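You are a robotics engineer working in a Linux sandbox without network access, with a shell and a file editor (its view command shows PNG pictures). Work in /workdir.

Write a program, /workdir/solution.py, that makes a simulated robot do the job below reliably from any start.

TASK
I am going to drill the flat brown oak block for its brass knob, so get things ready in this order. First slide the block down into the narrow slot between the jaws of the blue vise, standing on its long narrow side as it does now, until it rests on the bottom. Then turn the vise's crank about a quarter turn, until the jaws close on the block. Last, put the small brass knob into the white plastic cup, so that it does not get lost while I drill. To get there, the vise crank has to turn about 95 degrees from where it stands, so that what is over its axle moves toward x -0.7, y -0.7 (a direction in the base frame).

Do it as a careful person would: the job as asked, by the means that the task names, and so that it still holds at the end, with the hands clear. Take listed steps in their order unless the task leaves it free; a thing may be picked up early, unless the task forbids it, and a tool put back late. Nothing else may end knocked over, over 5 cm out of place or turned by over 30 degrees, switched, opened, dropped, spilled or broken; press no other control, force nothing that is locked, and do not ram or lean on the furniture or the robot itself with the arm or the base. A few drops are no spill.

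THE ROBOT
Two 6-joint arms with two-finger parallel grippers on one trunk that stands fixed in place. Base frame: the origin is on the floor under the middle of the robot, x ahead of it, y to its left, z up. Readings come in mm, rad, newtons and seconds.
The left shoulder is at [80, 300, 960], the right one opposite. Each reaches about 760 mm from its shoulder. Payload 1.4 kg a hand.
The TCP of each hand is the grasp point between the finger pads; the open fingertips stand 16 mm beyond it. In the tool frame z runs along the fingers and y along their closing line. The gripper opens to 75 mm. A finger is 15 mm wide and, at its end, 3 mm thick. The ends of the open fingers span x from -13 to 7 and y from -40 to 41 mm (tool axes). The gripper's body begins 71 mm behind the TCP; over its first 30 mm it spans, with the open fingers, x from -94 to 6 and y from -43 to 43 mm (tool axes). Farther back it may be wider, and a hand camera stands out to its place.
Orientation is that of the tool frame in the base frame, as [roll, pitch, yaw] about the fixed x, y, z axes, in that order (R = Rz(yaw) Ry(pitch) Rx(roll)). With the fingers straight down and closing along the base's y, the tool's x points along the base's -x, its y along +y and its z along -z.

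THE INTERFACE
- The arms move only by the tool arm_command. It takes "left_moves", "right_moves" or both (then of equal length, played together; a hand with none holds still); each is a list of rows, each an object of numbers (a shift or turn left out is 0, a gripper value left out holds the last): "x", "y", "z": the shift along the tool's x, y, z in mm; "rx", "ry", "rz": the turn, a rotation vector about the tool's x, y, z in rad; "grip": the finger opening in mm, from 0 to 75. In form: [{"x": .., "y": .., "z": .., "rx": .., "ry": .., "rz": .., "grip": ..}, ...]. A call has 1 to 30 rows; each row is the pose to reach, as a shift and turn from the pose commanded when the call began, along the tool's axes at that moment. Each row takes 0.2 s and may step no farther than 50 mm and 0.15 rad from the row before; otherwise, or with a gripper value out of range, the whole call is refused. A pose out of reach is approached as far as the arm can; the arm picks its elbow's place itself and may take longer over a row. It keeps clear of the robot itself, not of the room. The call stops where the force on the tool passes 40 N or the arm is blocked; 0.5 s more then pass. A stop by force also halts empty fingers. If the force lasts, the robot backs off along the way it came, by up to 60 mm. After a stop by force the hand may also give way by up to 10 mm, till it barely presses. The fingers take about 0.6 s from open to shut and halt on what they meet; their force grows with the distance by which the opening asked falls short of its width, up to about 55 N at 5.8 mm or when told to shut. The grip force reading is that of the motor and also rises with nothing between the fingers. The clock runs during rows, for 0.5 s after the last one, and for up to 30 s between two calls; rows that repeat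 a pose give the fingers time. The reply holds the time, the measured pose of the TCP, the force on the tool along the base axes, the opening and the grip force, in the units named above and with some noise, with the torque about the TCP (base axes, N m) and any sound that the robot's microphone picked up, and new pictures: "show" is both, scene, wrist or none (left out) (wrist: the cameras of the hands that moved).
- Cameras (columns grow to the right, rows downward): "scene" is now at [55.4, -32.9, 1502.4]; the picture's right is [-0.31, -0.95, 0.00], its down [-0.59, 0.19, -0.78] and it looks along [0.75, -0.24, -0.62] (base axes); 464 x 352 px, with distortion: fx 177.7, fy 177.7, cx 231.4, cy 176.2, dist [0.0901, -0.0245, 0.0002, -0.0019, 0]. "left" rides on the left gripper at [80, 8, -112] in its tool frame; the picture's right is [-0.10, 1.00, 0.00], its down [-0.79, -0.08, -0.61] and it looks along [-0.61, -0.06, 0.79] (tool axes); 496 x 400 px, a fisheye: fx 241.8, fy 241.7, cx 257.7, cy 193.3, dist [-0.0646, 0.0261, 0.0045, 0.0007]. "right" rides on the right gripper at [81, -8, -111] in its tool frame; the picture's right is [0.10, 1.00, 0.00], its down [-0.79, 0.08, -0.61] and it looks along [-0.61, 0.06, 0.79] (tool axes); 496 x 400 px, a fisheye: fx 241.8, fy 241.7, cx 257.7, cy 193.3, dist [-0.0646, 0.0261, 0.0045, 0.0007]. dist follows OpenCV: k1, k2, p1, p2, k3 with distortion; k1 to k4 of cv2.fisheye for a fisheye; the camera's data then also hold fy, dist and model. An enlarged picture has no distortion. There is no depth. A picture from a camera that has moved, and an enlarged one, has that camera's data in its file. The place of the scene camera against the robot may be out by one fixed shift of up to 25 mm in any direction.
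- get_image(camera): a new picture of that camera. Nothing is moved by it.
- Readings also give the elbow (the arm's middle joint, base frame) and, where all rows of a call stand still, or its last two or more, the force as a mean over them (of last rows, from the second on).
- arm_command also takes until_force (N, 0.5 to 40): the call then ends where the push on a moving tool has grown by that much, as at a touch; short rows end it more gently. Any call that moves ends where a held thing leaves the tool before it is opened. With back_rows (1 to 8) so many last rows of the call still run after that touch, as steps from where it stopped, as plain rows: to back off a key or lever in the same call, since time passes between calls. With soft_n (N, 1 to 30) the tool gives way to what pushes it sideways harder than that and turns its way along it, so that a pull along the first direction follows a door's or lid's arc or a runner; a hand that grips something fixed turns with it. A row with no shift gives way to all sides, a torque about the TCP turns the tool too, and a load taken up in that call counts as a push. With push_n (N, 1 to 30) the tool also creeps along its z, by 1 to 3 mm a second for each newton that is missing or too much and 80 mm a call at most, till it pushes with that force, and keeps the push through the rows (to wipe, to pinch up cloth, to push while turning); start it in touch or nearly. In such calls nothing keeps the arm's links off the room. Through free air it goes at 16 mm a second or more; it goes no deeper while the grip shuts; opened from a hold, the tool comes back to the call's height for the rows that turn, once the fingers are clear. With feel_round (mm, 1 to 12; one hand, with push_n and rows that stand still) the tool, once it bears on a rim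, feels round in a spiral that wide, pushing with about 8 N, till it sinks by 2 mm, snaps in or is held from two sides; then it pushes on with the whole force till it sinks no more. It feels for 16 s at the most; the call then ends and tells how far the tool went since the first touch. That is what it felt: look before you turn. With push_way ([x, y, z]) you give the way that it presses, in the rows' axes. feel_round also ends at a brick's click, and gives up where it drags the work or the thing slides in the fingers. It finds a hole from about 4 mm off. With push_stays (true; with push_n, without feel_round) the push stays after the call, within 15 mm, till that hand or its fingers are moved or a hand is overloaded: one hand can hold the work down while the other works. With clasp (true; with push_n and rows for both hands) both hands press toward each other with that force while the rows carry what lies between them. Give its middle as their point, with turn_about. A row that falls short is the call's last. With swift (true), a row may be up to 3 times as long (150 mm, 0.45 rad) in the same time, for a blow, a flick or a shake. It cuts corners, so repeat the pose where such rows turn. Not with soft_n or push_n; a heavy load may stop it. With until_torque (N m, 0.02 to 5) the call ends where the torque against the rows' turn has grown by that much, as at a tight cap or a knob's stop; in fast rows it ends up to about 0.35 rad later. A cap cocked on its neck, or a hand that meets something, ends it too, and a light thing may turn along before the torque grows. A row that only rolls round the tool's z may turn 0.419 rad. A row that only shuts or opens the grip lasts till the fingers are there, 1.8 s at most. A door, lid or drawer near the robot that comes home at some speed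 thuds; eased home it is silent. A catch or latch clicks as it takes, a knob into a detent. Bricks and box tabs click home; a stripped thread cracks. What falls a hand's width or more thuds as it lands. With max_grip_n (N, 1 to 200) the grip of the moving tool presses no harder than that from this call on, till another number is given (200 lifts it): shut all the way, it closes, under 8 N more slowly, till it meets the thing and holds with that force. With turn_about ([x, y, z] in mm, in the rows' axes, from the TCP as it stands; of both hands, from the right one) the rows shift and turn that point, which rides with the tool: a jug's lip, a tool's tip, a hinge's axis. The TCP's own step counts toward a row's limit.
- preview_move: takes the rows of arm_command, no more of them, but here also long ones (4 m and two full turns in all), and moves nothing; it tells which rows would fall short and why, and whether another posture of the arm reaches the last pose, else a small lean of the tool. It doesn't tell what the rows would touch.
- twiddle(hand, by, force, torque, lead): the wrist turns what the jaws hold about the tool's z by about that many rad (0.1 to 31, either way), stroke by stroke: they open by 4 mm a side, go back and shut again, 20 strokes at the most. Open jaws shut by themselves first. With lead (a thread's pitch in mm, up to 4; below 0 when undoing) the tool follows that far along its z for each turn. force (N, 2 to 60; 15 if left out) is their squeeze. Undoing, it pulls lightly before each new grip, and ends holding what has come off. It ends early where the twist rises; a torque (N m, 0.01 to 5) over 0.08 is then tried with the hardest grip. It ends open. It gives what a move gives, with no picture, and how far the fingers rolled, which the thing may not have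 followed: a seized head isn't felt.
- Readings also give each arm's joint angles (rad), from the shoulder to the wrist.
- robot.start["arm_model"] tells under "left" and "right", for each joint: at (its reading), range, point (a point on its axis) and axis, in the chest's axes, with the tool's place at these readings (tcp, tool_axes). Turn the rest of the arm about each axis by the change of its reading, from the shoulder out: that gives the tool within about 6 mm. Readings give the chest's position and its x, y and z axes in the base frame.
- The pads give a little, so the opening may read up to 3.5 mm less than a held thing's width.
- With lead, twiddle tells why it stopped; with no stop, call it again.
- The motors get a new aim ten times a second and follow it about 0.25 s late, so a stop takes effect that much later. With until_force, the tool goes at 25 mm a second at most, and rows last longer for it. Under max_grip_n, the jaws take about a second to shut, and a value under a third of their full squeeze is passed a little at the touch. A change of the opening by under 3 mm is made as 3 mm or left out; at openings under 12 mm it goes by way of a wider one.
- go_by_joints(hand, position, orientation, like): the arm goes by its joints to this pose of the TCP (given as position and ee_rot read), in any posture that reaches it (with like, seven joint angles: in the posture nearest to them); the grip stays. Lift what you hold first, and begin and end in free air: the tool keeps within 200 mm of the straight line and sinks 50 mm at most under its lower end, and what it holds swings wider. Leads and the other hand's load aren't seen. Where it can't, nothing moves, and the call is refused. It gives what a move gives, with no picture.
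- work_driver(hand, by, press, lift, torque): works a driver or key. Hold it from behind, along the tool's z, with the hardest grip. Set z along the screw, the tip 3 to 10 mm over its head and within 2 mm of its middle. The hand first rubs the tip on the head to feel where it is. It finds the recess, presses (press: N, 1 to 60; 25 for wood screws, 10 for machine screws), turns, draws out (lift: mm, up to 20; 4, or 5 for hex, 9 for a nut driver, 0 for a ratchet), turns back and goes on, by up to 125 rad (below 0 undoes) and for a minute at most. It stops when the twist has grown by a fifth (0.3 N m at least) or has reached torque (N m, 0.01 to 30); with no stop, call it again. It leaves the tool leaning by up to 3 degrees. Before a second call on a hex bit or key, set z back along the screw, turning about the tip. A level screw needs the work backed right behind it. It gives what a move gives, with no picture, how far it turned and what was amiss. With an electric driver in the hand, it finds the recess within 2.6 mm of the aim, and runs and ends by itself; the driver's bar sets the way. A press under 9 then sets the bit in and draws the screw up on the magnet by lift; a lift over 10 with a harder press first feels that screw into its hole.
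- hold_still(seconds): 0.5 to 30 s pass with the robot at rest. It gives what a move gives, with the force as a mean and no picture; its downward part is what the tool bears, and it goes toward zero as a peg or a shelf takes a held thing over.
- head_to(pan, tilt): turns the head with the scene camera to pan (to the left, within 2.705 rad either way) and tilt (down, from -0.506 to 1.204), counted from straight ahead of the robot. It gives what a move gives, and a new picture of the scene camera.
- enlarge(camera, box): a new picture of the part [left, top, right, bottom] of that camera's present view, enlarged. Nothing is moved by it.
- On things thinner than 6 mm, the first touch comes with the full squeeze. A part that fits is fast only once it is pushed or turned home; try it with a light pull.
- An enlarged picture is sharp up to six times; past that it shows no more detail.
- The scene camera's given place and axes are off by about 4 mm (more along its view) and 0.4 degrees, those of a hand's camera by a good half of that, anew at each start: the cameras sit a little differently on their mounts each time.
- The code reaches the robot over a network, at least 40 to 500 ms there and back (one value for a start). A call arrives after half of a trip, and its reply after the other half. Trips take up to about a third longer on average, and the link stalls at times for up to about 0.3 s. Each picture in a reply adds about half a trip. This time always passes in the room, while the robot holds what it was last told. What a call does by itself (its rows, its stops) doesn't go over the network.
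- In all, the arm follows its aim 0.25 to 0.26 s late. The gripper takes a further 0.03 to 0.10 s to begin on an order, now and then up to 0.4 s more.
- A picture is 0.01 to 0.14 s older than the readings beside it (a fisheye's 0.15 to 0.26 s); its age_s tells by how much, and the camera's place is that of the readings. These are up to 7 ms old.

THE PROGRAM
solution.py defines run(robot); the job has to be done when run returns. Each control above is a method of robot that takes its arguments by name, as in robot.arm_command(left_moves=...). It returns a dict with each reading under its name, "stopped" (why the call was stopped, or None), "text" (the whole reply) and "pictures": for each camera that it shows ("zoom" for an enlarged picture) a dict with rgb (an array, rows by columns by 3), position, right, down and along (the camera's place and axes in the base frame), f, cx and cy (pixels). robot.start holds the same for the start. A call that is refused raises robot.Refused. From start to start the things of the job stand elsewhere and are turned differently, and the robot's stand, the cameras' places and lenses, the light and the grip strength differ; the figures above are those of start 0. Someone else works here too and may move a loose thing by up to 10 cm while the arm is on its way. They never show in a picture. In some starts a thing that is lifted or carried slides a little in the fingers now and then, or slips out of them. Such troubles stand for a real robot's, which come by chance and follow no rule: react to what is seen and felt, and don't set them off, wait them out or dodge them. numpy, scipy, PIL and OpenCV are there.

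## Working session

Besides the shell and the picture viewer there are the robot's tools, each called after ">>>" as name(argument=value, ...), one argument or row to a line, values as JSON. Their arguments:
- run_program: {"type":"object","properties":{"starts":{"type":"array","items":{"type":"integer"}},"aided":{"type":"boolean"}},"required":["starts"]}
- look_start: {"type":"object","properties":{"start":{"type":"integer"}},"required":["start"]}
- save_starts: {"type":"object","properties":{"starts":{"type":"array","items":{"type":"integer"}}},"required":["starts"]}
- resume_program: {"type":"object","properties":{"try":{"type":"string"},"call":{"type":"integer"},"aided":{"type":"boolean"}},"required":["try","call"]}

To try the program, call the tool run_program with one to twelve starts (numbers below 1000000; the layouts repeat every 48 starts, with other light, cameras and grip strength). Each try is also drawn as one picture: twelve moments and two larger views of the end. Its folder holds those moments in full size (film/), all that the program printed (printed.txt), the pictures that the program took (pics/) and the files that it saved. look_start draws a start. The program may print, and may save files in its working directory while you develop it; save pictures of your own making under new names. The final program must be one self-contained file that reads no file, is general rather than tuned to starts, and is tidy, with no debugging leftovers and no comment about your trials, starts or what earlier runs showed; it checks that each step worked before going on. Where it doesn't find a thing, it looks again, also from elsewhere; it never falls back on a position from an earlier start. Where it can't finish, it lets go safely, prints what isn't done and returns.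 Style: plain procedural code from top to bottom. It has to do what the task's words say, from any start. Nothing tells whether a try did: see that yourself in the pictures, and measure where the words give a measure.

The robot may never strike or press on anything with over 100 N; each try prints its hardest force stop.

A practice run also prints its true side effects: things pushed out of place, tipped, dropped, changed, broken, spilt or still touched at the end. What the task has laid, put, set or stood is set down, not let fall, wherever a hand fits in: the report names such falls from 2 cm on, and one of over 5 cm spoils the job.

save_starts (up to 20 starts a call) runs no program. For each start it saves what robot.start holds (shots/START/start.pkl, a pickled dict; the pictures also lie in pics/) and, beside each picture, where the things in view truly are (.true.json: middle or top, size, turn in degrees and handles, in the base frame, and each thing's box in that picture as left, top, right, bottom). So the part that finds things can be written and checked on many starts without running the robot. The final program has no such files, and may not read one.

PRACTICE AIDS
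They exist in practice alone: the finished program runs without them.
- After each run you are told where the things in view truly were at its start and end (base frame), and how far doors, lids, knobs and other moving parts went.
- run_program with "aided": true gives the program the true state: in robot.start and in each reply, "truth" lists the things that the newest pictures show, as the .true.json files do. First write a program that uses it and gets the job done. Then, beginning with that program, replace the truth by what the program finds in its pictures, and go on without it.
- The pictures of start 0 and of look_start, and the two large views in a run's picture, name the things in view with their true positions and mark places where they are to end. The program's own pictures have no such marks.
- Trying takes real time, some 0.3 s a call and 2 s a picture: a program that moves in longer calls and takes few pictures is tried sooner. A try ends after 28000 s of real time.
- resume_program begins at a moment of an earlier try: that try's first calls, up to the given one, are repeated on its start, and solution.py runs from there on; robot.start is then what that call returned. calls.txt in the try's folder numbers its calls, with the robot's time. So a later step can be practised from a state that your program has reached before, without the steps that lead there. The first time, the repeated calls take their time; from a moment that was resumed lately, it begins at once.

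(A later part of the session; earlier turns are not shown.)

>>> run_program(
  starts=[112,113,114,115,116,117,119,120],
  aided=true,
)

```text
start 112: the program ran to its end; ended at 155 s after 137 calls; force stops 0; side effects: none; picture: runs/057_start112/film.png
truly, at the start (base frame, mm): oak block middle [528.0, -229.0, 917.0], turned 174.0 degrees; vise jaws top [731.0, 4.0, 958.0], turned -135.0 degrees; vise crank middle [625.0, 111.0, 960.0], turned to 0.0 degrees (shut 0.0, open 360.0); cabinet knob middle [472.0, -281.0, 893.0], turned -125.0 degrees; oil measuring cup middle [513.0, -402.0, 930.0], turned 18.0 degrees; drive sprocket middle [388.0, -503.0, 886.0], turned 45.0 degrees; drive sprocket middle [289.0, -602.0, 886.0], turned 45.0 degrees; rag cabinet top drawer middle [631.0, -349.0, 713.0], slid to -0.0 (shut 0.0, open 392.0); vise jaw middle [700.0, 36.0, 968.0], slid to 0.0 (shut 0.0, open 42.0); valve cover middle [438.0, -694.0, 902.0], turned 45.0 degrees
truly, at the end (base frame, mm): oak block middle [734.0, 3.0, 995.0], turned -134.0 degrees; vise crank middle [605.0, 89.0, 926.0], turned to 97.6 degrees (shut 0.0, open 360.0); cabinet knob middle [500.0, -399.0, 897.0], turned -60.0 degrees; oil measuring cup middle [508.0, -402.0, 930.0], turned 18.0 degrees; drive sprocket middle [289.0, -602.0, 886.0], turned 45.0 degrees; drive sprocket middle [388.0, -503.0, 886.0], turned 45.0 degrees; valve cover middle [438.0, -694.0, 902.0], turned 45.0 degrees; washer heat dial middle [-1.0, -748.0, 800.0], turned to -0.0 degrees (shut 0.0, open 80.0)
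truly, parts that move: vise crank turns from 0 (shut) to 360 (open) degrees: 0 at the start, -0.2 to 97.6 on the way, 97.6 at the end; rag cabinet top drawer slides from 0 (shut) to 392 (open) mm: -0 at the start, -0 to -0 on the way, -0 at the end; vise jaw slides from 0 (shut) to 42 (open) mm: 0 at the start, 0 to 1.2 on the way, 1.2 at the end; washer heat dial turns from 0 (shut) to 80 (open) degrees: -0 at the start, -0 to -0 on the way, -0 at the end; rag cabinet second drawer slides from 0 (shut) to 392 (open) mm: 0 at the start, 0 to 0 on the way, 0 at the end; spray bottle trigger turns from 0 (shut) to 20 (open) degrees: -0 at the start, -0 to -0 on the way, -0 at the end
Trouble: the knob is not where it was
Done.
t 154 calls 137

start 113: the program ran to its end; ended at 237 s after 153 calls; force stops 0; side effects: none; picture: runs/057_start113/film.png
truly, at the start (base frame, mm): oak block middle [593.0, -226.0, 917.0], turned 75.0 degrees; vise jaws top [731.0, -66.0, 958.0], turned -135.0 degrees; vise crank middle [625.0, 40.0, 960.0], turned to 0.0 degrees (shut 0.0, open 360.0); cabinet knob middle [458.0, -414.0, 893.0], turned -20.0 degrees; oil measuring cup middle [709.0, -390.0, 930.0], turned -39.0 degrees; drive sprocket middle [400.0, -562.0, 886.0], turned 45.0 degrees; rag cabinet top drawer middle [631.0, -419.0, 713.0], slid to -0.0 (shut 0.0, open 392.0); drive sprocket middle [301.0, -661.0, 886.0], turned 45.0 degrees; vise jaw middle [700.0, -35.0, 968.0], slid to 0.0 (shut 0.0, open 42.0)
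truly, at the end (base frame, mm): oak block middle [736.0, -67.0, 995.0], turned 47.0 degrees; vise crank middle [605.0, 18.0, 927.0], turned to 96.7 degrees (shut 0.0, open 360.0); cabinet knob middle [720.0, -393.0, 897.0], turned -16.0 degrees; oil measuring cup middle [708.0, -391.0, 930.0], turned -38.0 degrees; drive sprocket middle [301.0, -661.0, 886.0], turned 45.0 degrees; drive sprocket middle [400.0, -562.0, 886.0], turned 45.0 degrees; valve cover middle [449.0, -753.0, 902.0], turned 45.0 degrees; washer heat dial middle [-1.0, -819.0, 800.0], turned to -0.0 degrees (shut 0.0, open 80.0)
truly, parts that move: vise crank turns from 0 (shut) to 360 (open) degrees: 0 at the start, -0.1 to 96.7 on the way, 96.7 at the end; rag cabinet top drawer slides from 0 (shut) to 392 (open) mm: -0 at the start, -0 to -0 on the way, -0 at the end; vise jaw slides from 0 (shut) to 42 (open) mm: 0 at the start, 0 to 1.3 on the way, 1.3 at the end; spray bottle trigger turns from 0 (shut) to 20 (open) degrees: -0 at the start, -0 to -0 on the way, -0 at the end; rag cabinet second drawer slides from 0 (shut) to 392 (open) mm: 0 at the start, 0 to 0 on the way, 0 at the end; hand cleaner pump slides from 0 (shut) to 15 (open) mm: -0 at the start, -0 to -0 on the way, -0 at the end; washer heat dial turns from 0 (shut) to 80 (open) degrees: -0 at the start, -0 to -0 on the way, -0 at the end
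Done.
t 234 calls 153

start 114: the program ran to its end; ended at 178 s after 166 calls; force stops 0; side effects: none; picture: runs/057_start114/film.png
truly, at the start (base frame, mm): oak block middle [624.0, -127.0, 917.0], turned -146.0 degrees; vise jaws top [731.0, 4.0, 958.0], turned -135.0 degrees; vise crank middle [625.0, 111.0, 960.0], turned to 0.0 degrees (shut 0.0, open 360.0); cabinet knob middle [530.0, -226.0, 893.0], turned 59.0 degrees; oil measuring cup middle [779.0, -204.0, 930.0], turned -158.0 degrees; drive sprocket middle [403.0, -488.0, 886.0], turned 45.0 degrees; drive sprocket middle [502.0, -389.0, 886.0], turned 45.0 degrees; rag cabinet top drawer middle [631.0, -349.0, 713.0], slid to -0.0 (shut 0.0, open 392.0); valve cover middle [552.0, -580.0, 902.0], turned 45.0 degrees; vise jaw middle [700.0, 36.0, 968.0], slid to 0.0 (shut 0.0, open 42.0)
truly, at the end (base frame, mm): oak block middle [734.0, 4.0, 995.0], turned -134.0 degrees; vise crank middle [605.0, 89.0, 927.0], turned to 96.6 degrees (shut 0.0, open 360.0); cabinet knob middle [798.0, -200.0, 897.0], turned 59.0 degrees; oil measuring cup middle [782.0, -204.0, 930.0], turned -158.0 degrees; drive sprocket middle [403.0, -488.0, 886.0], turned 45.0 degrees; drive sprocket middle [502.0, -389.0, 886.0], turned 45.0 degrees; valve cover middle [552.0, -580.0, 902.0], turned 45.0 degrees; washer heat dial middle [-1.0, -748.0, 800.0], turned to -0.0 degrees (shut 0.0, open 80.0)
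truly, parts that move: vise crank turns from 0 (shut) to 360 (open) degrees: 0 at the start, -0.1 to 96.6 on the way, 96.6 at the end; rag cabinet top drawer slides from 0 (shut) to 392 (open) mm: -0 at the start, -0 to -0 on the way, -0 at the end; vise jaw slides from 0 (shut) to 42 (open) mm: 0 at the start, 0 to 1.1 on the way, 1.1 at the end; washer heat dial turns from 0 (shut) to 80 (open) degrees: -0 at the start, -0 to -0 on the way, -0 at the end; rag cabinet second drawer slides from 0 (shut) to 392 (open) mm: 0 at the start, 0 to 0 on the way, 0 at the end; hand cleaner pump slides from 0 (shut) to 15 (open) mm: -0 at the start, -0 to -0 on the way, -0 at the end
Done.
t 177 calls 166

start 115: the program ran to its end; ended at 248 s after 164 calls; force stops 0; side effects: none; picture: runs/057_start115/film.png
truly, at the start (base frame, mm): oak block middle [561.0, -175.0, 917.0], turned 45.0 degrees; vise jaws top [767.0, 40.0, 958.0], turned -135.0 degrees; vise crank middle [660.0, 146.0, 960.0], turned to 0.0 degrees (shut 0.0, open 360.0); cabinet knob middle [488.0, -281.0, 893.0], turned -131.0 degrees; oil measuring cup middle [658.0, -365.0, 930.0], turned 59.0 degrees; drive sprocket middle [426.0, -465.0, 886.0], turned 45.0 degrees; drive sprocket middle [327.0, -564.0, 886.0], turned 45.0 degrees; valve cover middle [476.0, -655.0, 902.0], turned 45.0 degrees; rag cabinet top drawer middle [667.0, -313.0, 713.0], slid to -0.0 (shut 0.0, open 392.0); vise jaw middle [735.0, 71.0, 968.0], slid to 0.0 (shut 0.0, open 42.0)
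truly, at the end (base frame, mm): oak block middle [768.0, 39.0, 995.0], turned 46.0 degrees; vise crank middle [640.0, 124.0, 927.0], turned to 95.6 degrees (shut 0.0, open 360.0); cabinet knob middle [683.0, -364.0, 897.0], turned -56.0 degrees; oil measuring cup middle [666.0, -367.0, 930.0], turned 60.0 degrees; drive sprocket middle [327.0, -564.0, 886.0], turned 45.0 degrees; drive sprocket middle [426.0, -465.0, 886.0], turned 45.0 degrees; valve cover middle [476.0, -655.0, 902.0], turned 45.0 degrees; washer heat dial middle [34.0, -713.0, 800.0], turned to -0.0 degrees (shut 0.0, open 80.0)
truly, parts that move: vise crank turns from 0 (shut) to 360 (open) degrees: 0 at the start, 0 to 95.6 on the way, 95.6 at the end; rag cabinet top drawer slides from 0 (shut) to 392 (open) mm: -0 at the start, -0 to -0 on the way, -0 at the end; vise jaw slides from 0 (shut) to 42 (open) mm: 0 at the start, 0 to 1.3 on the way, 1.3 at the end; rag cabinet second drawer slides from 0 (shut) to 392 (open) mm: 0 at the start, 0 to 0 on the way, 0 at the end; washer heat dial turns from 0 (shut) to 80 (open) degrees: -0 at the start, -0 to -0 on the way, -0 at the end; spray bottle trigger turns from 0 (shut) to 20 (open) degrees: -0 at the start, -0 to -0 on the way, -0 at the end; hand cleaner pump slides from 0 (shut) to 15 (open) mm: -0 at the start, -0 to -0 on the way, -0 at the end
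Done.
t 245 calls 164

start 116: the program ran to its end; ended at 160 s after 123 calls; force stops 0; side effects: none; picture: runs/057_start116/film.png
truly, at the start (base frame, mm): oak block middle [479.0, -273.0, 917.0], turned 10.0 degrees; vise jaws top [696.0, -31.0, 958.0], turned -135.0 degrees; vise crank middle [589.0, 75.0, 960.0], turned to 0.0 degrees (shut 0.0, open 360.0); cabinet knob middle [544.0, -349.0, 893.0], turned 62.0 degrees; oil measuring cup middle [500.0, -482.0, 930.0], turned 56.0 degrees; drive sprocket middle [363.0, -528.0, 886.0], turned 45.0 degrees; rag cabinet top drawer middle [596.0, -384.0, 713.0], slid to -0.0 (shut 0.0, open 392.0); vise jaw middle [664.0, 0.0, 968.0], slid to 0.0 (shut 0.0, open 42.0); valve cover middle [413.0, -718.0, 902.0], turned 45.0 degrees
truly, at the end (base frame, mm): oak block middle [698.0, -30.0, 995.0], turned 45.0 degrees; vise crank middle [569.0, 54.0, 926.0], turned to 98.4 degrees (shut 0.0, open 360.0); cabinet knob middle [486.0, -466.0, 903.0], turned 48.0 degrees; oil measuring cup middle [497.0, -479.0, 930.0], turned 56.0 degrees; drive sprocket middle [264.0, -626.0, 886.0], turned 45.0 degrees; drive sprocket middle [363.0, -528.0, 886.0], turned 45.0 degrees; valve cover middle [413.0, -718.0, 902.0], turned 45.0 degrees
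truly, parts that move: vise crank turns from 0 (shut) to 360 (open) degrees: 0 at the start, 0 to 98.4 on the way, 98.4 at the end; rag cabinet top drawer slides from 0 (shut) to 392 (open) mm: -0 at the start, -0 to -0 on the way, -0 at the end; vise jaw slides from 0 (shut) to 42 (open) mm: 0 at the start, 0 to 1.3 on the way, 1.3 at the end; spray bottle trigger turns from 0 (shut) to 20 (open) degrees: -0 at the start, -0 to -0 on the way, -0 at the end; rag cabinet second drawer slides from 0 (shut) to 392 (open) mm: 0 at the start, 0 to 0 on the way, 0 at the end
Done.
t 159 calls 123

start 117: the program ran to its end; ended at 190 s after 160 calls; force stops 0; side effects: none; picture: runs/057_start117/film.png
truly, at the start (base frame, mm): oak block middle [627.0, -134.0, 917.0], turned -132.0 degrees; vise jaws top [767.0, 40.0, 958.0], turned -135.0 degrees; vise crank middle [660.0, 146.0, 960.0], turned to 0.0 degrees (shut 0.0, open 360.0); cabinet knob middle [485.0, -262.0, 893.0], turned -172.0 degrees; oil measuring cup middle [711.0, -221.0, 930.0], turned 76.0 degrees; drive sprocket middle [497.0, -394.0, 886.0], turned 45.0 degrees; drive sprocket middle [398.0, -493.0, 886.0], turned 45.0 degrees; valve cover middle [547.0, -585.0, 902.0], turned 45.0 degrees; rag cabinet top drawer middle [667.0, -313.0, 713.0], slid to -0.0 (shut 0.0, open 392.0); vise jaw middle [735.0, 71.0, 968.0], slid to 0.0 (shut 0.0, open 42.0)
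truly, at the end (base frame, mm): oak block middle [770.0, 41.0, 995.0], turned -133.0 degrees; vise crank middle [640.0, 124.0, 927.0], turned to 96.7 degrees (shut 0.0, open 360.0); cabinet knob middle [727.0, -216.0, 897.0], turned -165.0 degrees; oil measuring cup middle [715.0, -221.0, 930.0], turned 76.0 degrees; drive sprocket middle [398.0, -493.0, 886.0], turned 45.0 degrees; drive sprocket middle [497.0, -394.0, 886.0], turned 45.0 degrees; valve cover middle [547.0, -585.0, 902.0], turned 45.0 degrees; washer heat dial middle [34.0, -713.0, 800.0], turned to -0.0 degrees (shut 0.0, open 80.0)
truly, parts that move: vise crank turns from 0 (shut) to 360 (open) degrees: 0 at the start, -0.1 to 96.7 on the way, 96.7 at the end; rag cabinet top drawer slides from 0 (shut) to 392 (open) mm: -0 at the start, -0 to -0 on the way, -0 at the end; vise jaw slides from 0 (shut) to 42 (open) mm: 0 at the start, 0 to 1.2 on the way, 1.2 at the end; washer heat dial turns from 0 (shut) to 80 (open) degrees: -0 at the start, -0 to -0 on the way, -0 at the end; rag cabinet second drawer slides from 0 (shut) to 392 (open) mm: 0 at the start, 0 to 0 on the way, 0 at the end; spray bottle trigger turns from 0 (shut) to 20 (open) degrees: -0 at the start, -0 to -0 on the way, -0 at the end
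Done.
t 189 calls 160

start 119: the program ran to its end; ended at 304 s after 208 calls; force stops 0; side effects: none; picture: runs/057_start119/film.png
truly, at the start (base frame, mm): oak block middle [592.0, -144.0, 917.0], turned 45.0 degrees; vise jaws top [731.0, 4.0, 958.0], turned -135.0 degrees; vise crank middle [625.0, 111.0, 960.0], turned to 0.0 degrees (shut 0.0, open 360.0); cabinet knob middle [549.0, -215.0, 893.0], turned 37.0 degrees; oil measuring cup middle [650.0, -241.0, 930.0], turned -68.0 degrees; drive sprocket middle [457.0, -433.0, 886.0], turned 45.0 degrees; drive sprocket middle [359.0, -532.0, 886.0], turned 45.0 degrees; rag cabinet top drawer middle [631.0, -349.0, 713.0], slid to -0.0 (shut 0.0, open 392.0); valve cover middle [507.0, -624.0, 902.0], turned 45.0 degrees; vise jaw middle [700.0, 36.0, 968.0], slid to 0.0 (shut 0.0, open 42.0)
truly, at the end (base frame, mm): oak block middle [738.0, 3.0, 995.0], turned 45.0 degrees; vise crank middle [605.0, 89.0, 926.0], turned to 96.9 degrees (shut 0.0, open 360.0); cabinet knob middle [631.0, -253.0, 902.0], turned 91.0 degrees; oil measuring cup middle [645.0, -243.0, 930.0], turned -68.0 degrees; drive sprocket middle [359.0, -532.0, 886.0], turned 45.0 degrees; drive sprocket middle [457.0, -433.0, 886.0], turned 45.0 degrees; valve cover middle [507.0, -624.0, 902.0], turned 45.0 degrees; washer heat dial middle [-1.0, -748.0, 800.0], turned to -0.0 degrees (shut 0.0, open 80.0)
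truly, parts that move: vise crank turns from 0 (shut) to 360 (open) degrees: 0 at the start, 0 to 97 on the way, 96.9 at the end; rag cabinet top drawer slides from 0 (shut) to 392 (open) mm: -0 at the start, -0 to -0 on the way, -0 at the end; vise jaw slides from 0 (shut) to 42 (open) mm: 0 at the start, 0 to 1.3 on the way, 1.3 at the end; washer heat dial turns from 0 (shut) to 80 (open) degrees: -0 at the start, -0 to -0 on the way, -0 at the end; rag cabinet second drawer slides from 0 (shut) to 392 (open) mm: 0 at the start, 0 to 0 on the way, 0 at the end; spray bottle trigger turns from 0 (shut) to 20 (open) degrees: -0 at the start, -0 to -0 on the way, -0 at the end
 74.8 c53 SLIP block 1.7 s after grip [  33.6 -191.4   16.9] yaw -46.5 tilt 3.3 | true [  31.8 -193.5  -41. ] yaw -47 tilt 0
Trouble: the block has slipped out of the fingers
Trouble: the knob is not where it was
Done.
t 302 calls 208  74.8 c53 STOP row 4 (right hand): the held thing left the tool; the comman

start 120: the program ran to its end; ended at 242 s after 197 calls; force stops 0; side effects: none; picture: runs/057_start120/film.png
truly, at the start (base frame, mm): oak block middle [570.0, -21.0, 917.0], turned 90.0 degrees; vise jaws top [564.0, 270.0, 958.0], turned -90.0 degrees; vise crank middle [413.0, 270.0, 960.0], turned to 0.0 degrees (shut 0.0, open 360.0); cabinet knob middle [583.0, -131.0, 893.0], turned -176.0 degrees; oil measuring cup middle [751.0, -198.0, 930.0], turned -95.0 degrees; vise jaw middle [519.0, 270.0, 968.0], slid to 0.0 (shut 0.0, open 42.0); drive sprocket middle [680.0, -321.0, 886.0], turned 90.0 degrees; drive sprocket middle [680.0, -461.0, 886.0], turned 90.0 degrees; sponge middle [734.0, 321.0, 896.0]
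truly, at the end (base frame, mm): oak block middle [565.0, 274.0, 995.0], turned 88.0 degrees; vise crank middle [415.0, 240.0, 926.0], turned to 98.1 degrees (shut 0.0, open 360.0); cabinet knob middle [761.0, -195.0, 897.0], turned -84.0 degrees; oil measuring cup middle [754.0, -200.0, 930.0], turned -96.0 degrees; vise jaw middle [521.0, 270.0, 968.0], slid to 1.4 (shut 0.0, open 42.0)
truly, parts that move: vise crank turns from 0 (shut) to 360 (open) degrees: 0 at the start, -0.2 to 98.1 on the way, 98.1 at the end; vise jaw slides from 0 (shut) to 42 (open) mm: 0 at the start, 0 to 1.4 on the way, 1.4 at the end; rag cabinet top drawer slides from 0 (shut) to 392 (open) mm: -0 at the start, -0 to -0 on the way, -0 at the end; rag cabinet second drawer slides from 0 (shut) to 392 (open) mm: 0 at the start, 0 to 0 on the way, 0 at the end; spray bottle trigger turns from 0 (shut) to 20 (open) degrees: -0 at the start, -0 to -0 on the way, -0 at the end
Done.
t 241 calls 197
```

```bash
cd /workdir; ls; cat build.sh; wc -l src/*.py hooks.py
```

```text
__pycache__
build.sh
dev.py
dev2.py
e1.py
e10.py
e11.py
e12.py
e13.py
e14.py
e2.py
e20.py
e21.py
e22.py
e23.py
e24.py
e25.py
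e26.py
e3.py
e30.py
e31.py
e32.py
e33.py
e4.py
e5.py
e6.py
e7.py
e8.py
e9.py
ed1.py
ed2.py
ed3.py
ed4.py
ed5.py
hooks.py
kin.py
lay.py
lg.sh
lib.py
m.png
mont.py
pics
r2.py
runs
shots
solution.py
src
src_v1
src_v2
st.sh
start0
sub.py
sumrun.sh
t1.py
t10.py
t11.py
t12.py
t13.py
t14.py
t15.py
t16.py
t17.py
t18.py
t19.py
t2.py
t20.py
t21.py
t22.py
t23.py
t24.py
t25.py
t26.py
t3.py
t4.py
t5.py
t6.py
t7.py
t8.py
t9.py
tab.py
vfit.pkl
vfit.py
vfit2.pkl
vfit2.py
vfit3.pkl
vfit3.py
vfit4.pkl
vfit4.py
vfit5.pkl
vfit5.py
vis.py
vm.py
#!/bin/bash
cd /workdir; cat src/[a-z]_*.py > solution.py; [ "$1" = final ] || cat hooks.py $1 >> solution.py; python3 -m py_compile solution.py && wc -l solution.py
   77 src/a_geom.py
   59 src/b_shapes.py
  207 src/c_vision.py
  155 src/d_scene.py
  383 src/e_arm.py
  365 src/f_block.py
  113 src/g_crank.py
  102 src/h_knob.py
   73 src/z_run.py
   98 hooks.py
 1632 total
```

```bash
cd /workdir; cat src/a_geom.py src/b_shapes.py src/c_vision.py
```

```text
"""Stand the oak block in the vise, turn the crank, put the brass knob into the cup.

Lengths are in mm and angles in rad. A pose is a 4 x 4 matrix.
"""
import itertools

import cv2
import numpy as np
from scipy.ndimage import gaussian_filter1d
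from scipy.optimize import least_squares
from scipy.spatial import ConvexHull
from scipy.spatial.transform import Rotation

X, Y, Z = np.eye(3)
inv = np.linalg.inv
norm = np.linalg.norm
rad = np.radians


class Trouble(Exception):
    """A step did not go as planned."""


class Collision(Trouble):
    """The robot stopped a move because the hand met something."""


class OutOfReach(Trouble):
    """A plan has to be made anew, now that the hand's error is known."""


# ---------------------------------------------------------------- geometry

def shift(x, y=0.0, z=0.0):
    pose = np.eye(4)
    pose[:3, 3] = x if np.ndim(x) else (x, y, z)
    return pose


def turn(vector):
    pose = np.eye(4)
    pose[:3, :3] = cv2.Rodrigues(np.array(vector, float))[0]
    return pose


def turn_of(pose):
    return Rotation.from_matrix(pose[:3, :3]).as_rotvec()


def apply(pose, points):
    return np.asarray(points, float) @ pose[:3, :3].T + pose[:3, 3]


def turned(pose, vector, point=(0, 0, 0)):
    """The pose turned about one of its own points, by a turn that is given in the outer axes."""
    pivot = apply(pose, point)
    return shift(pivot) @ turn(vector) @ shift(-pivot) @ pose


def heading(vector):
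    return np.arctan2(vector[1], vector[0])


def wrap(angle, period=2 * np.pi):
    return (angle + period / 2) % period - period / 2


def between(start, end, share):
    pose = turn(share * turn_of(end @ inv(start))) @ start
    pose[:3, 3] = start[:3, 3] + share * (end[:3, 3] - start[:3, 3])
    return pose


def tool(yaw, pitch):
    """Fingers that close level and lean from straight down by pitch toward the heading yaw."""
    return turn(yaw * Z) @ turn((np.pi - pitch) * Y)


# ---------------------------------------------------------------- shapes

BLUE, OAK, BRASS, WHITE, BLACK, PLAIN, COVER = range(7)


def solid(look, corners):
    """A convex piece of a shape. PLAIN has no colour of its own; COVER only hides what is behind it."""
    planes = ConvexHull(corners).equations
    return look, np.array(corners, float), planes[np.unique(planes.round(4), axis=0, return_index=True)[1]]


def box(look, low, high, radius=0.0, rounded=True):
    bulge = np.array([d for d in itertools.product((0, 1, 2), repeat=3) if max(d) == 2], float) if rounded else np.eye(3)
    bulge *= radius / norm(bulge, axis=1)[:, None]
    middle, half = np.add(high, low) / 2, np.subtract(high, low) / 2 - radius
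    signs = itertools.product((-1, 1), repeat=3)
    return solid(look, np.unique(np.vstack([middle + sign * (half + bulge) for sign in signs]), axis=0))


def rod(look, rings, pose=np.eye(4)):
    """A round piece about the z axis of pose, from pairs of height and radius."""
    angles = np.linspace(0, 2 * np.pi, 28, endpoint=False)
    return solid(look, apply(pose, [(r * np.cos(a), r * np.sin(a), z) for z, r in rings for a in angles]))


def covering(shape):
    return [(COVER, corners, planes) for _, corners, planes in shape]


def hand_shape(opening):
    shape = [box(COVER, (-96, -75, -170), (12, 75, -55))]
    for side in (-1, 1):
        inner = opening / 2 - 2
        shape.append(solid(COVER, [(x, side * (inner + y), z) for z, top, thick in ((19, -16, 8), (-57, -97, 30))
                                   for x in (top, 10) for y in (0, thick)]))
    return shape


# The vise's frame: origin in the middle of the slot's floor, x along the spindle away from the crank, z up.
AXLE = shift(0, 0, -28)
CRANK_RADIUS = 75
BENCH_IN_VISE = -78
BENCH_EDGE = -28
JAW_TOP = 62
VISE = [box(BLUE, (-60.5, -54.7, 7), (-27, 54.7, 61.5), 8), box(BLUE, (27, -54.7, 7), (60.5, 54.7, 61.5), 8),
        box(BLUE, (-68.4, -29.7, -57.6), (-26.5, 29.7, 12), 10), box(BLUE, (27, -34.2, -75), (132.5, 34.2, 21), 9),
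        box(BLUE, (2, -71, -78), (155, 71, -67), 4, rounded=False),
        box(PLAIN, (-27, -54.7, 34), (-21, 54.7, 61.3)), box(PLAIN, (21, -54.7, 34), (27, 54.7, 61.3)),
        box(PLAIN, (60, -29, 22), (133, 29, 28)), box(PLAIN, (-40, -19, -45), (30, 19, 0)),
        rod(PLAIN, [(-172, 10.8), (-68, 10.8)], AXLE @ turn(np.pi / 2 * Y))]
CRANK = [rod(BLACK, [(-223, 10.6), (-160, 10.6)], shift(0, 0, CRANK_RADIUS) @ turn(np.pi / 2 * Y)),
         rod(PLAIN, [(0, 6), (68, 6)], shift(-163.5))]
BLOCK_HALF = np.array([50, 15, 37.5])
BLOCK = [box(OAK, -BLOCK_HALF, BLOCK_HALF, 1.8, rounded=False)]
KNOB = [rod(BRASS, [(-13.5, 14.3), (-10, 15.7), (-4.2, 15.7), (1.5, 6.5)]), rod(BRASS, [(1.5, 6.5), (7.5, 6.5)]),
        rod(BRASS, [(7.5, 6.5), (12.5, 9.8), (13.5, 9.8)])]
CUP = [rod(WHITE, [(-50, 36), (50, 42.2)])]


# ---------------------------------------------------------------- vision

def view_of(picture):
    """A picture with its camera's pose and, for each look, a map of how much a pixel has that look."""
    rgb = np.asarray(picture["rgb"], np.float32)
    log = np.log(cv2.GaussianBlur(rgb, (0, 0), 0.7) + 4)
    warm = log[..., 0] - log[..., 2]
    red = log[..., 0] - log[..., 1] - 0.33 * warm
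    light = log.mean(axis=2)
    maps = np.array([
        -np.clip(warm, -0.9, 0.2) / 0.5,
        np.clip(warm - 4 * np.maximum(red - 0.1, 0) - 4 * np.maximum(-red - 0.08, 0), 0.35, 1.8) / 0.3,
        np.clip(warm - 3 * red, 0.7, 2.2) / 0.6,
        -np.minimum(np.abs(warm - 0.1), 0.8) / 0.3 + 0.7 * np.minimum(light, 4.7),
        -light / 0.7], np.float32)
    pose = shift(picture["position"])
    axes = np.transpose([picture["right"], picture["down"], picture["along"]])
    pose[:3, :3] = Rotation.from_matrix(axes).as_matrix()
    return dict(picture, pose=pose, maps=maps, shade=np.sqrt(cv2.GaussianBlur(rgb, (0, 0), 0.6)))


def project(view, points):
    """Pixels of points that are given in the camera's axes."""
    x, y, z = points[..., 0], points[..., 1], points[..., 2]
    k = view.get("dist")
    if view.get("model") == "fisheye":
        across = np.maximum(np.hypot(x, y), 1e-9)
        angle = np.arctan2(across, z)
        scale = angle * np.polyval([k[3], k[2], k[1], k[0], 1], angle ** 2) / across
        u, v = x * scale, y * scale
    else:
        u, v = x / np.maximum(z, 1), y / np.maximum(z, 1)
        if k is not None:
            square = np.minimum(u * u + v * v, 3.5)
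            scale = np.polyval([k[4], k[1], k[0], 1], square)
            u, v = (u * scale + 2 * k[2] * u * v + k[3] * (square + 2 * u * u),
                    v * scale + 2 * k[3] * u * v + k[2] * (square + 2 * v * v))
    return np.stack([view["cx"] + view["f"] * u, view["cy"] + view.get("fy", view["f"]) * v], axis=-1)


def in_picture(view, pixels, margin=3):
    rows, columns = view["shade"].shape[:2]
    inside = np.all((pixels >= margin) & (pixels < (columns - margin, rows - margin)), axis=-1)
    if view.get("model") == "fisheye":
        inside &= norm(pixels - (view["cx"], view["cy"]), axis=-1) < 0.5 * columns
    return inside


def sample(image, pixels):
    return cv2.remap(image, pixels.astype(np.float32), None, cv2.INTER_LINEAR, borderMode=cv2.BORDER_REPLICATE)


def first_hit(solids, rays, own):
    """For rays from the camera: how far the first solid other than their own is, and which one it is."""
    depth, which = np.full(len(rays), np.inf), np.full(len(rays), -1)
    for index, (_, _, corners, planes) in enumerate(solids):
        middle = corners.mean(axis=0)
        along = rays @ middle / norm(rays, axis=1)
        near = np.flatnonzero((middle @ middle - along ** 2 < norm(corners - middle, axis=1).max() ** 2) & (own != index))
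        slope = rays[near] @ planes[:, :3].T
        cut = -planes[:, 3] / np.where(np.abs(slope) < 1e-9, 1e-9, slope)
        enter, leave = np.where(slope < 0, cut, 0).max(axis=1), np.where(slope >= 0, cut, np.inf).min(axis=1)
        hit = (enter < leave) & (enter < depth[near])
        depth[near[hit]], which[near[hit]] = enter[hit], index
    return depth, which


def outline(view, shapes, poses, step=4):
    """Points on the visible outlines of shapes, whose poses are given in the camera's axes."""
    solids = [(body, look, apply(pose, corners), planes @ inv(pose))
              for body, (shape, pose) in enumerate(zip(shapes, poses)) for look, corners, planes in shape]
    points, edges, own = [np.zeros((0, 3))], [np.zeros((0, 3))], [np.zeros(0, int)]
    for index, (_, look, corners, _) in enumerate(solids):
        ahead = corners.mean(axis=0) / norm(corners.mean(axis=0))
        depth = corners @ ahead
        if look == COVER or depth.min() < 5:
            continue
        side = np.cross(Y, ahead) / norm(np.cross(Y, ahead))
        flat = corners @ np.transpose([side, np.cross(ahead, side)]) * view["f"] / depth[:, None]
        ring = ConvexHull(flat).vertices
        ring = np.append(ring, ring[0])
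        run = np.append(0, np.cumsum(norm(np.diff(flat[ring], axis=0), axis=1)))
        at = np.arange(step / 2, run[-1], max(step, run[-1] / 200))
        piece = np.searchsorted(run, at) - 1
        a, b, share = ring[piece], ring[piece + 1], (at - run[piece]) / np.diff(run)[piece]
        share = share * depth[a] / (share * depth[a] + (1 - share) * depth[b])
        points.append(corners[a] + share[:, None] * (corners[b] - corners[a]))
        edges.append(corners[b] - corners[a])
        own.append(np.full(len(at), index))
    points, edges, own = np.concatenate(points), np.concatenate(edges), np.concatenate(own)
    pixels = project(view, points)
    keep = in_picture(view, pixels) & (points[:, 2] > 5)
    points, edges, own, pixels = points[keep], edges[keep], own[keep], pixels[keep]
    outward = np.cross(edges, points)
    outward *= (norm(points, axis=1) / norm(outward, axis=1) / view["f"])[:, None]
    inner, _ = first_hit(solids, points - outward, own)
    outer, behind = first_hit(solids, points + 2.5 * outward, own)
    tangent = project(view, points + 0.01 * edges) - pixels
    normals = tangent[:, ::-1] * (1, -1) / norm(tangent, axis=1)[:, None]
    bodies, looks = np.array([solid[:2] for solid in solids] + [(-1, PLAIN)]).T
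    plain = looks[own] == PLAIN
    keep = (np.minimum(inner, outer) > 0.995) & (looks[own] != looks[behind])
    keep &= ~plain | (bodies[own] == bodies[behind])
    normals[plain] *= -1
    local = np.einsum("nij,nj->ni", inv(poses)[bodies[own], :3], np.c_[points, np.ones(len(points))])
    found = dict(body=bodies[own], look=np.where(plain, looks[behind], looks[own]),
                 point=local, pixel=pixels, normal=normals)
    return {key: value[keep] for key, value in found.items()}


def pixels_of(view, marks, poses):
    pose = np.asarray(poses)[marks["body"]]
    return project(view, np.einsum("nij,nj->ni", pose[:, :3, :3], marks["point"]) + pose[:, :3, 3])


def rough_match(view, marks, pixels, blur):
    """How well the look falls off outward at each outline point, for many placings of the outline."""
    match = np.zeros(pixels.shape[:2], np.float32)
    for look in np.unique(marks["look"]):
        if (look, blur) not in view:
            soft = cv2.GaussianBlur(view["maps"][look], (0, 0), blur)
            view[look, blur] = np.dstack(np.gradient(soft)[::-1]) * np.float32(-2.5 * blur)
        some = marks["look"] == look
        slope = sample(view[look, blur], pixels[:, some])
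        match[:, some] = np.tanh(1.5 * (slope * marks["normal"][some].astype(np.float32)).sum(axis=2))
    return match * in_picture(view, pixels, 0)


def edge_offsets(view, marks, reach):
    """How far outward of each outline point the picture has a fitting edge, and whether it has one."""
    steps = np.arange(-reach - 3, reach + 3.1, 0.5)
    lines = marks["pixel"][:, None] + steps[None, :, None] * marks["normal"][:, None]
    rows = np.arange(len(lines))
    likeness = np.array([sample(image, lines) for image in view["maps"]])[marks["look"], rows]
    fall = np.tanh(np.maximum(-15 * gaussian_filter1d(likeness, 3, axis=1, order=1), 0))
    sharp = norm(gaussian_filter1d(sample(view["shade"], lines), 1.2, axis=1, order=1), axis=2)
    strength = fall * np.sqrt(sharp)
    best = np.argmax((strength * np.exp(-0.5 * (steps / reach) ** 2))[:, 2:-2], axis=1) + 2
    for _ in range(3):
        best = np.clip(best + np.sign(strength[rows, best + 1] - strength[rows, best - 1]).astype(int)
                       * (np.maximum(strength[rows, best + 1], strength[rows, best - 1]) > strength[rows, best]),
                       1, len(steps) - 2)
    a, b, c = strength[rows, best - 1], strength[rows, best], strength[rows, best + 1]
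    offset = steps[best] + 0.5 * np.clip(0.5 * (a - c) / np.minimum(a - 2 * b + c, -1e-9), -1, 1)
    return offset, fall[rows, best] > 0.45


def fit(views, shapes, layout, spread, blurs=(8, 4), reaches=(6, 4, 3, 2)):
    """Find the numbers at which the outlines of the shapes lie on the edges in the pictures.

    layout(numbers) gives the poses of the cameras and of the shapes; the numbers are expected
    within about spread of zero. Returns them and, for each view and shape, the share of the
    visible outline that lies on an edge.
    """
    spread = np.asarray(spread, float)
    random = np.random.default_rng(0)

    def seen(z):
        cameras, poses = layout(z * spread)
        return [inv(camera) @ np.array(poses) for camera in cameras]

    def linear(z, step):
        nudged = [seen(z + 0.01 * axis) for axis in np.eye(len(z))]
        for index, (view, poses) in enumerate(zip(views, seen(z))):
            marks = outline(view, shapes, poses, step)
            moved = np.stack([pixels_of(view, marks, other[index]) for other in nudged], axis=2)
            if len(moved):
                yield view, marks, (moved - marks["pixel"][..., None]) / 0.01

    z = np.zeros(len(spread))
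    for stage, blur in enumerate(blurs):
        parts = list(linear(z, 1.2 * blur + 2))
        if not parts:
            break
        slopes = np.concatenate([slope for _, _, slope in parts])
        _, gain, axes = np.linalg.svd(slopes.reshape(-1, len(z)) / np.sqrt(len(slopes)), full_matrices=False)
        best = np.zeros((1, len(z)))
        for scatter in (1e4, 1e4, 1.5 * blur, 0.8 * blur, 0.4 * blur)[2 * (stage > 0):]:
            noise = random.normal(size=(1500 if scatter > 100 else 500, len(gain)))
            noise = noise * np.minimum(1.2 if scatter > 100 else 0.4, scatter / (gain + 1e-9)) @ axes
            tries = np.vstack([best, noise + (0 if scatter > 100 else best[random.integers(len(best), size=len(noise))])])
            match = np.hstack([rough_match(view, marks, marks["pixel"] + np.moveaxis(slope @ tries.T, 2, 0), blur)
                               for view, marks, slope in parts])
            best = tries[np.argsort(0.004 * ((z + tries) ** 2).sum(axis=1) - match.mean(axis=1))[:20]]
        z = z + best[0]
    for reach in reaches:
        rows, offsets = [np.zeros((0, len(z)))], [np.zeros(0)]
        for view, marks, slope in linear(z, 4):
            offset, good = edge_offsets(view, marks, reach)
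            rows.append(np.einsum("ni,nij->nj", marks["normal"], slope)[good])
            offsets.append(offset[good])
        rows, offsets, change = np.concatenate(rows), np.concatenate(offsets), np.zeros(len(z))
        for _ in range(6):
            weight = min(2, 60 / (len(rows) + 1)) / (1 + ((offsets - rows @ change) / (0.35 * reach)) ** 2)
            change = np.linalg.solve(rows.T * weight @ rows + np.eye(len(z)), rows.T * weight @ offsets - z)
        z = z + change
    support = np.zeros((len(views), len(shapes)))
    for index, (view, poses) in enumerate(zip(views, seen(z))):
        marks = outline(view, shapes, poses)
        if len(marks["body"]):
            offset, good = edge_offsets(view, marks, 2.5)
            slack = 1.3 + 0.5 * view["f"] / norm(poses[marks["body"], :3, 3], axis=1)
            hits = np.bincount(marks["body"], good * np.exp(-0.5 * (offset / slack) ** 2), len(shapes))
            support[index] = hits / np.maximum(np.bincount(marks["body"], minlength=len(shapes)), 20)
    return z * spread, support
```

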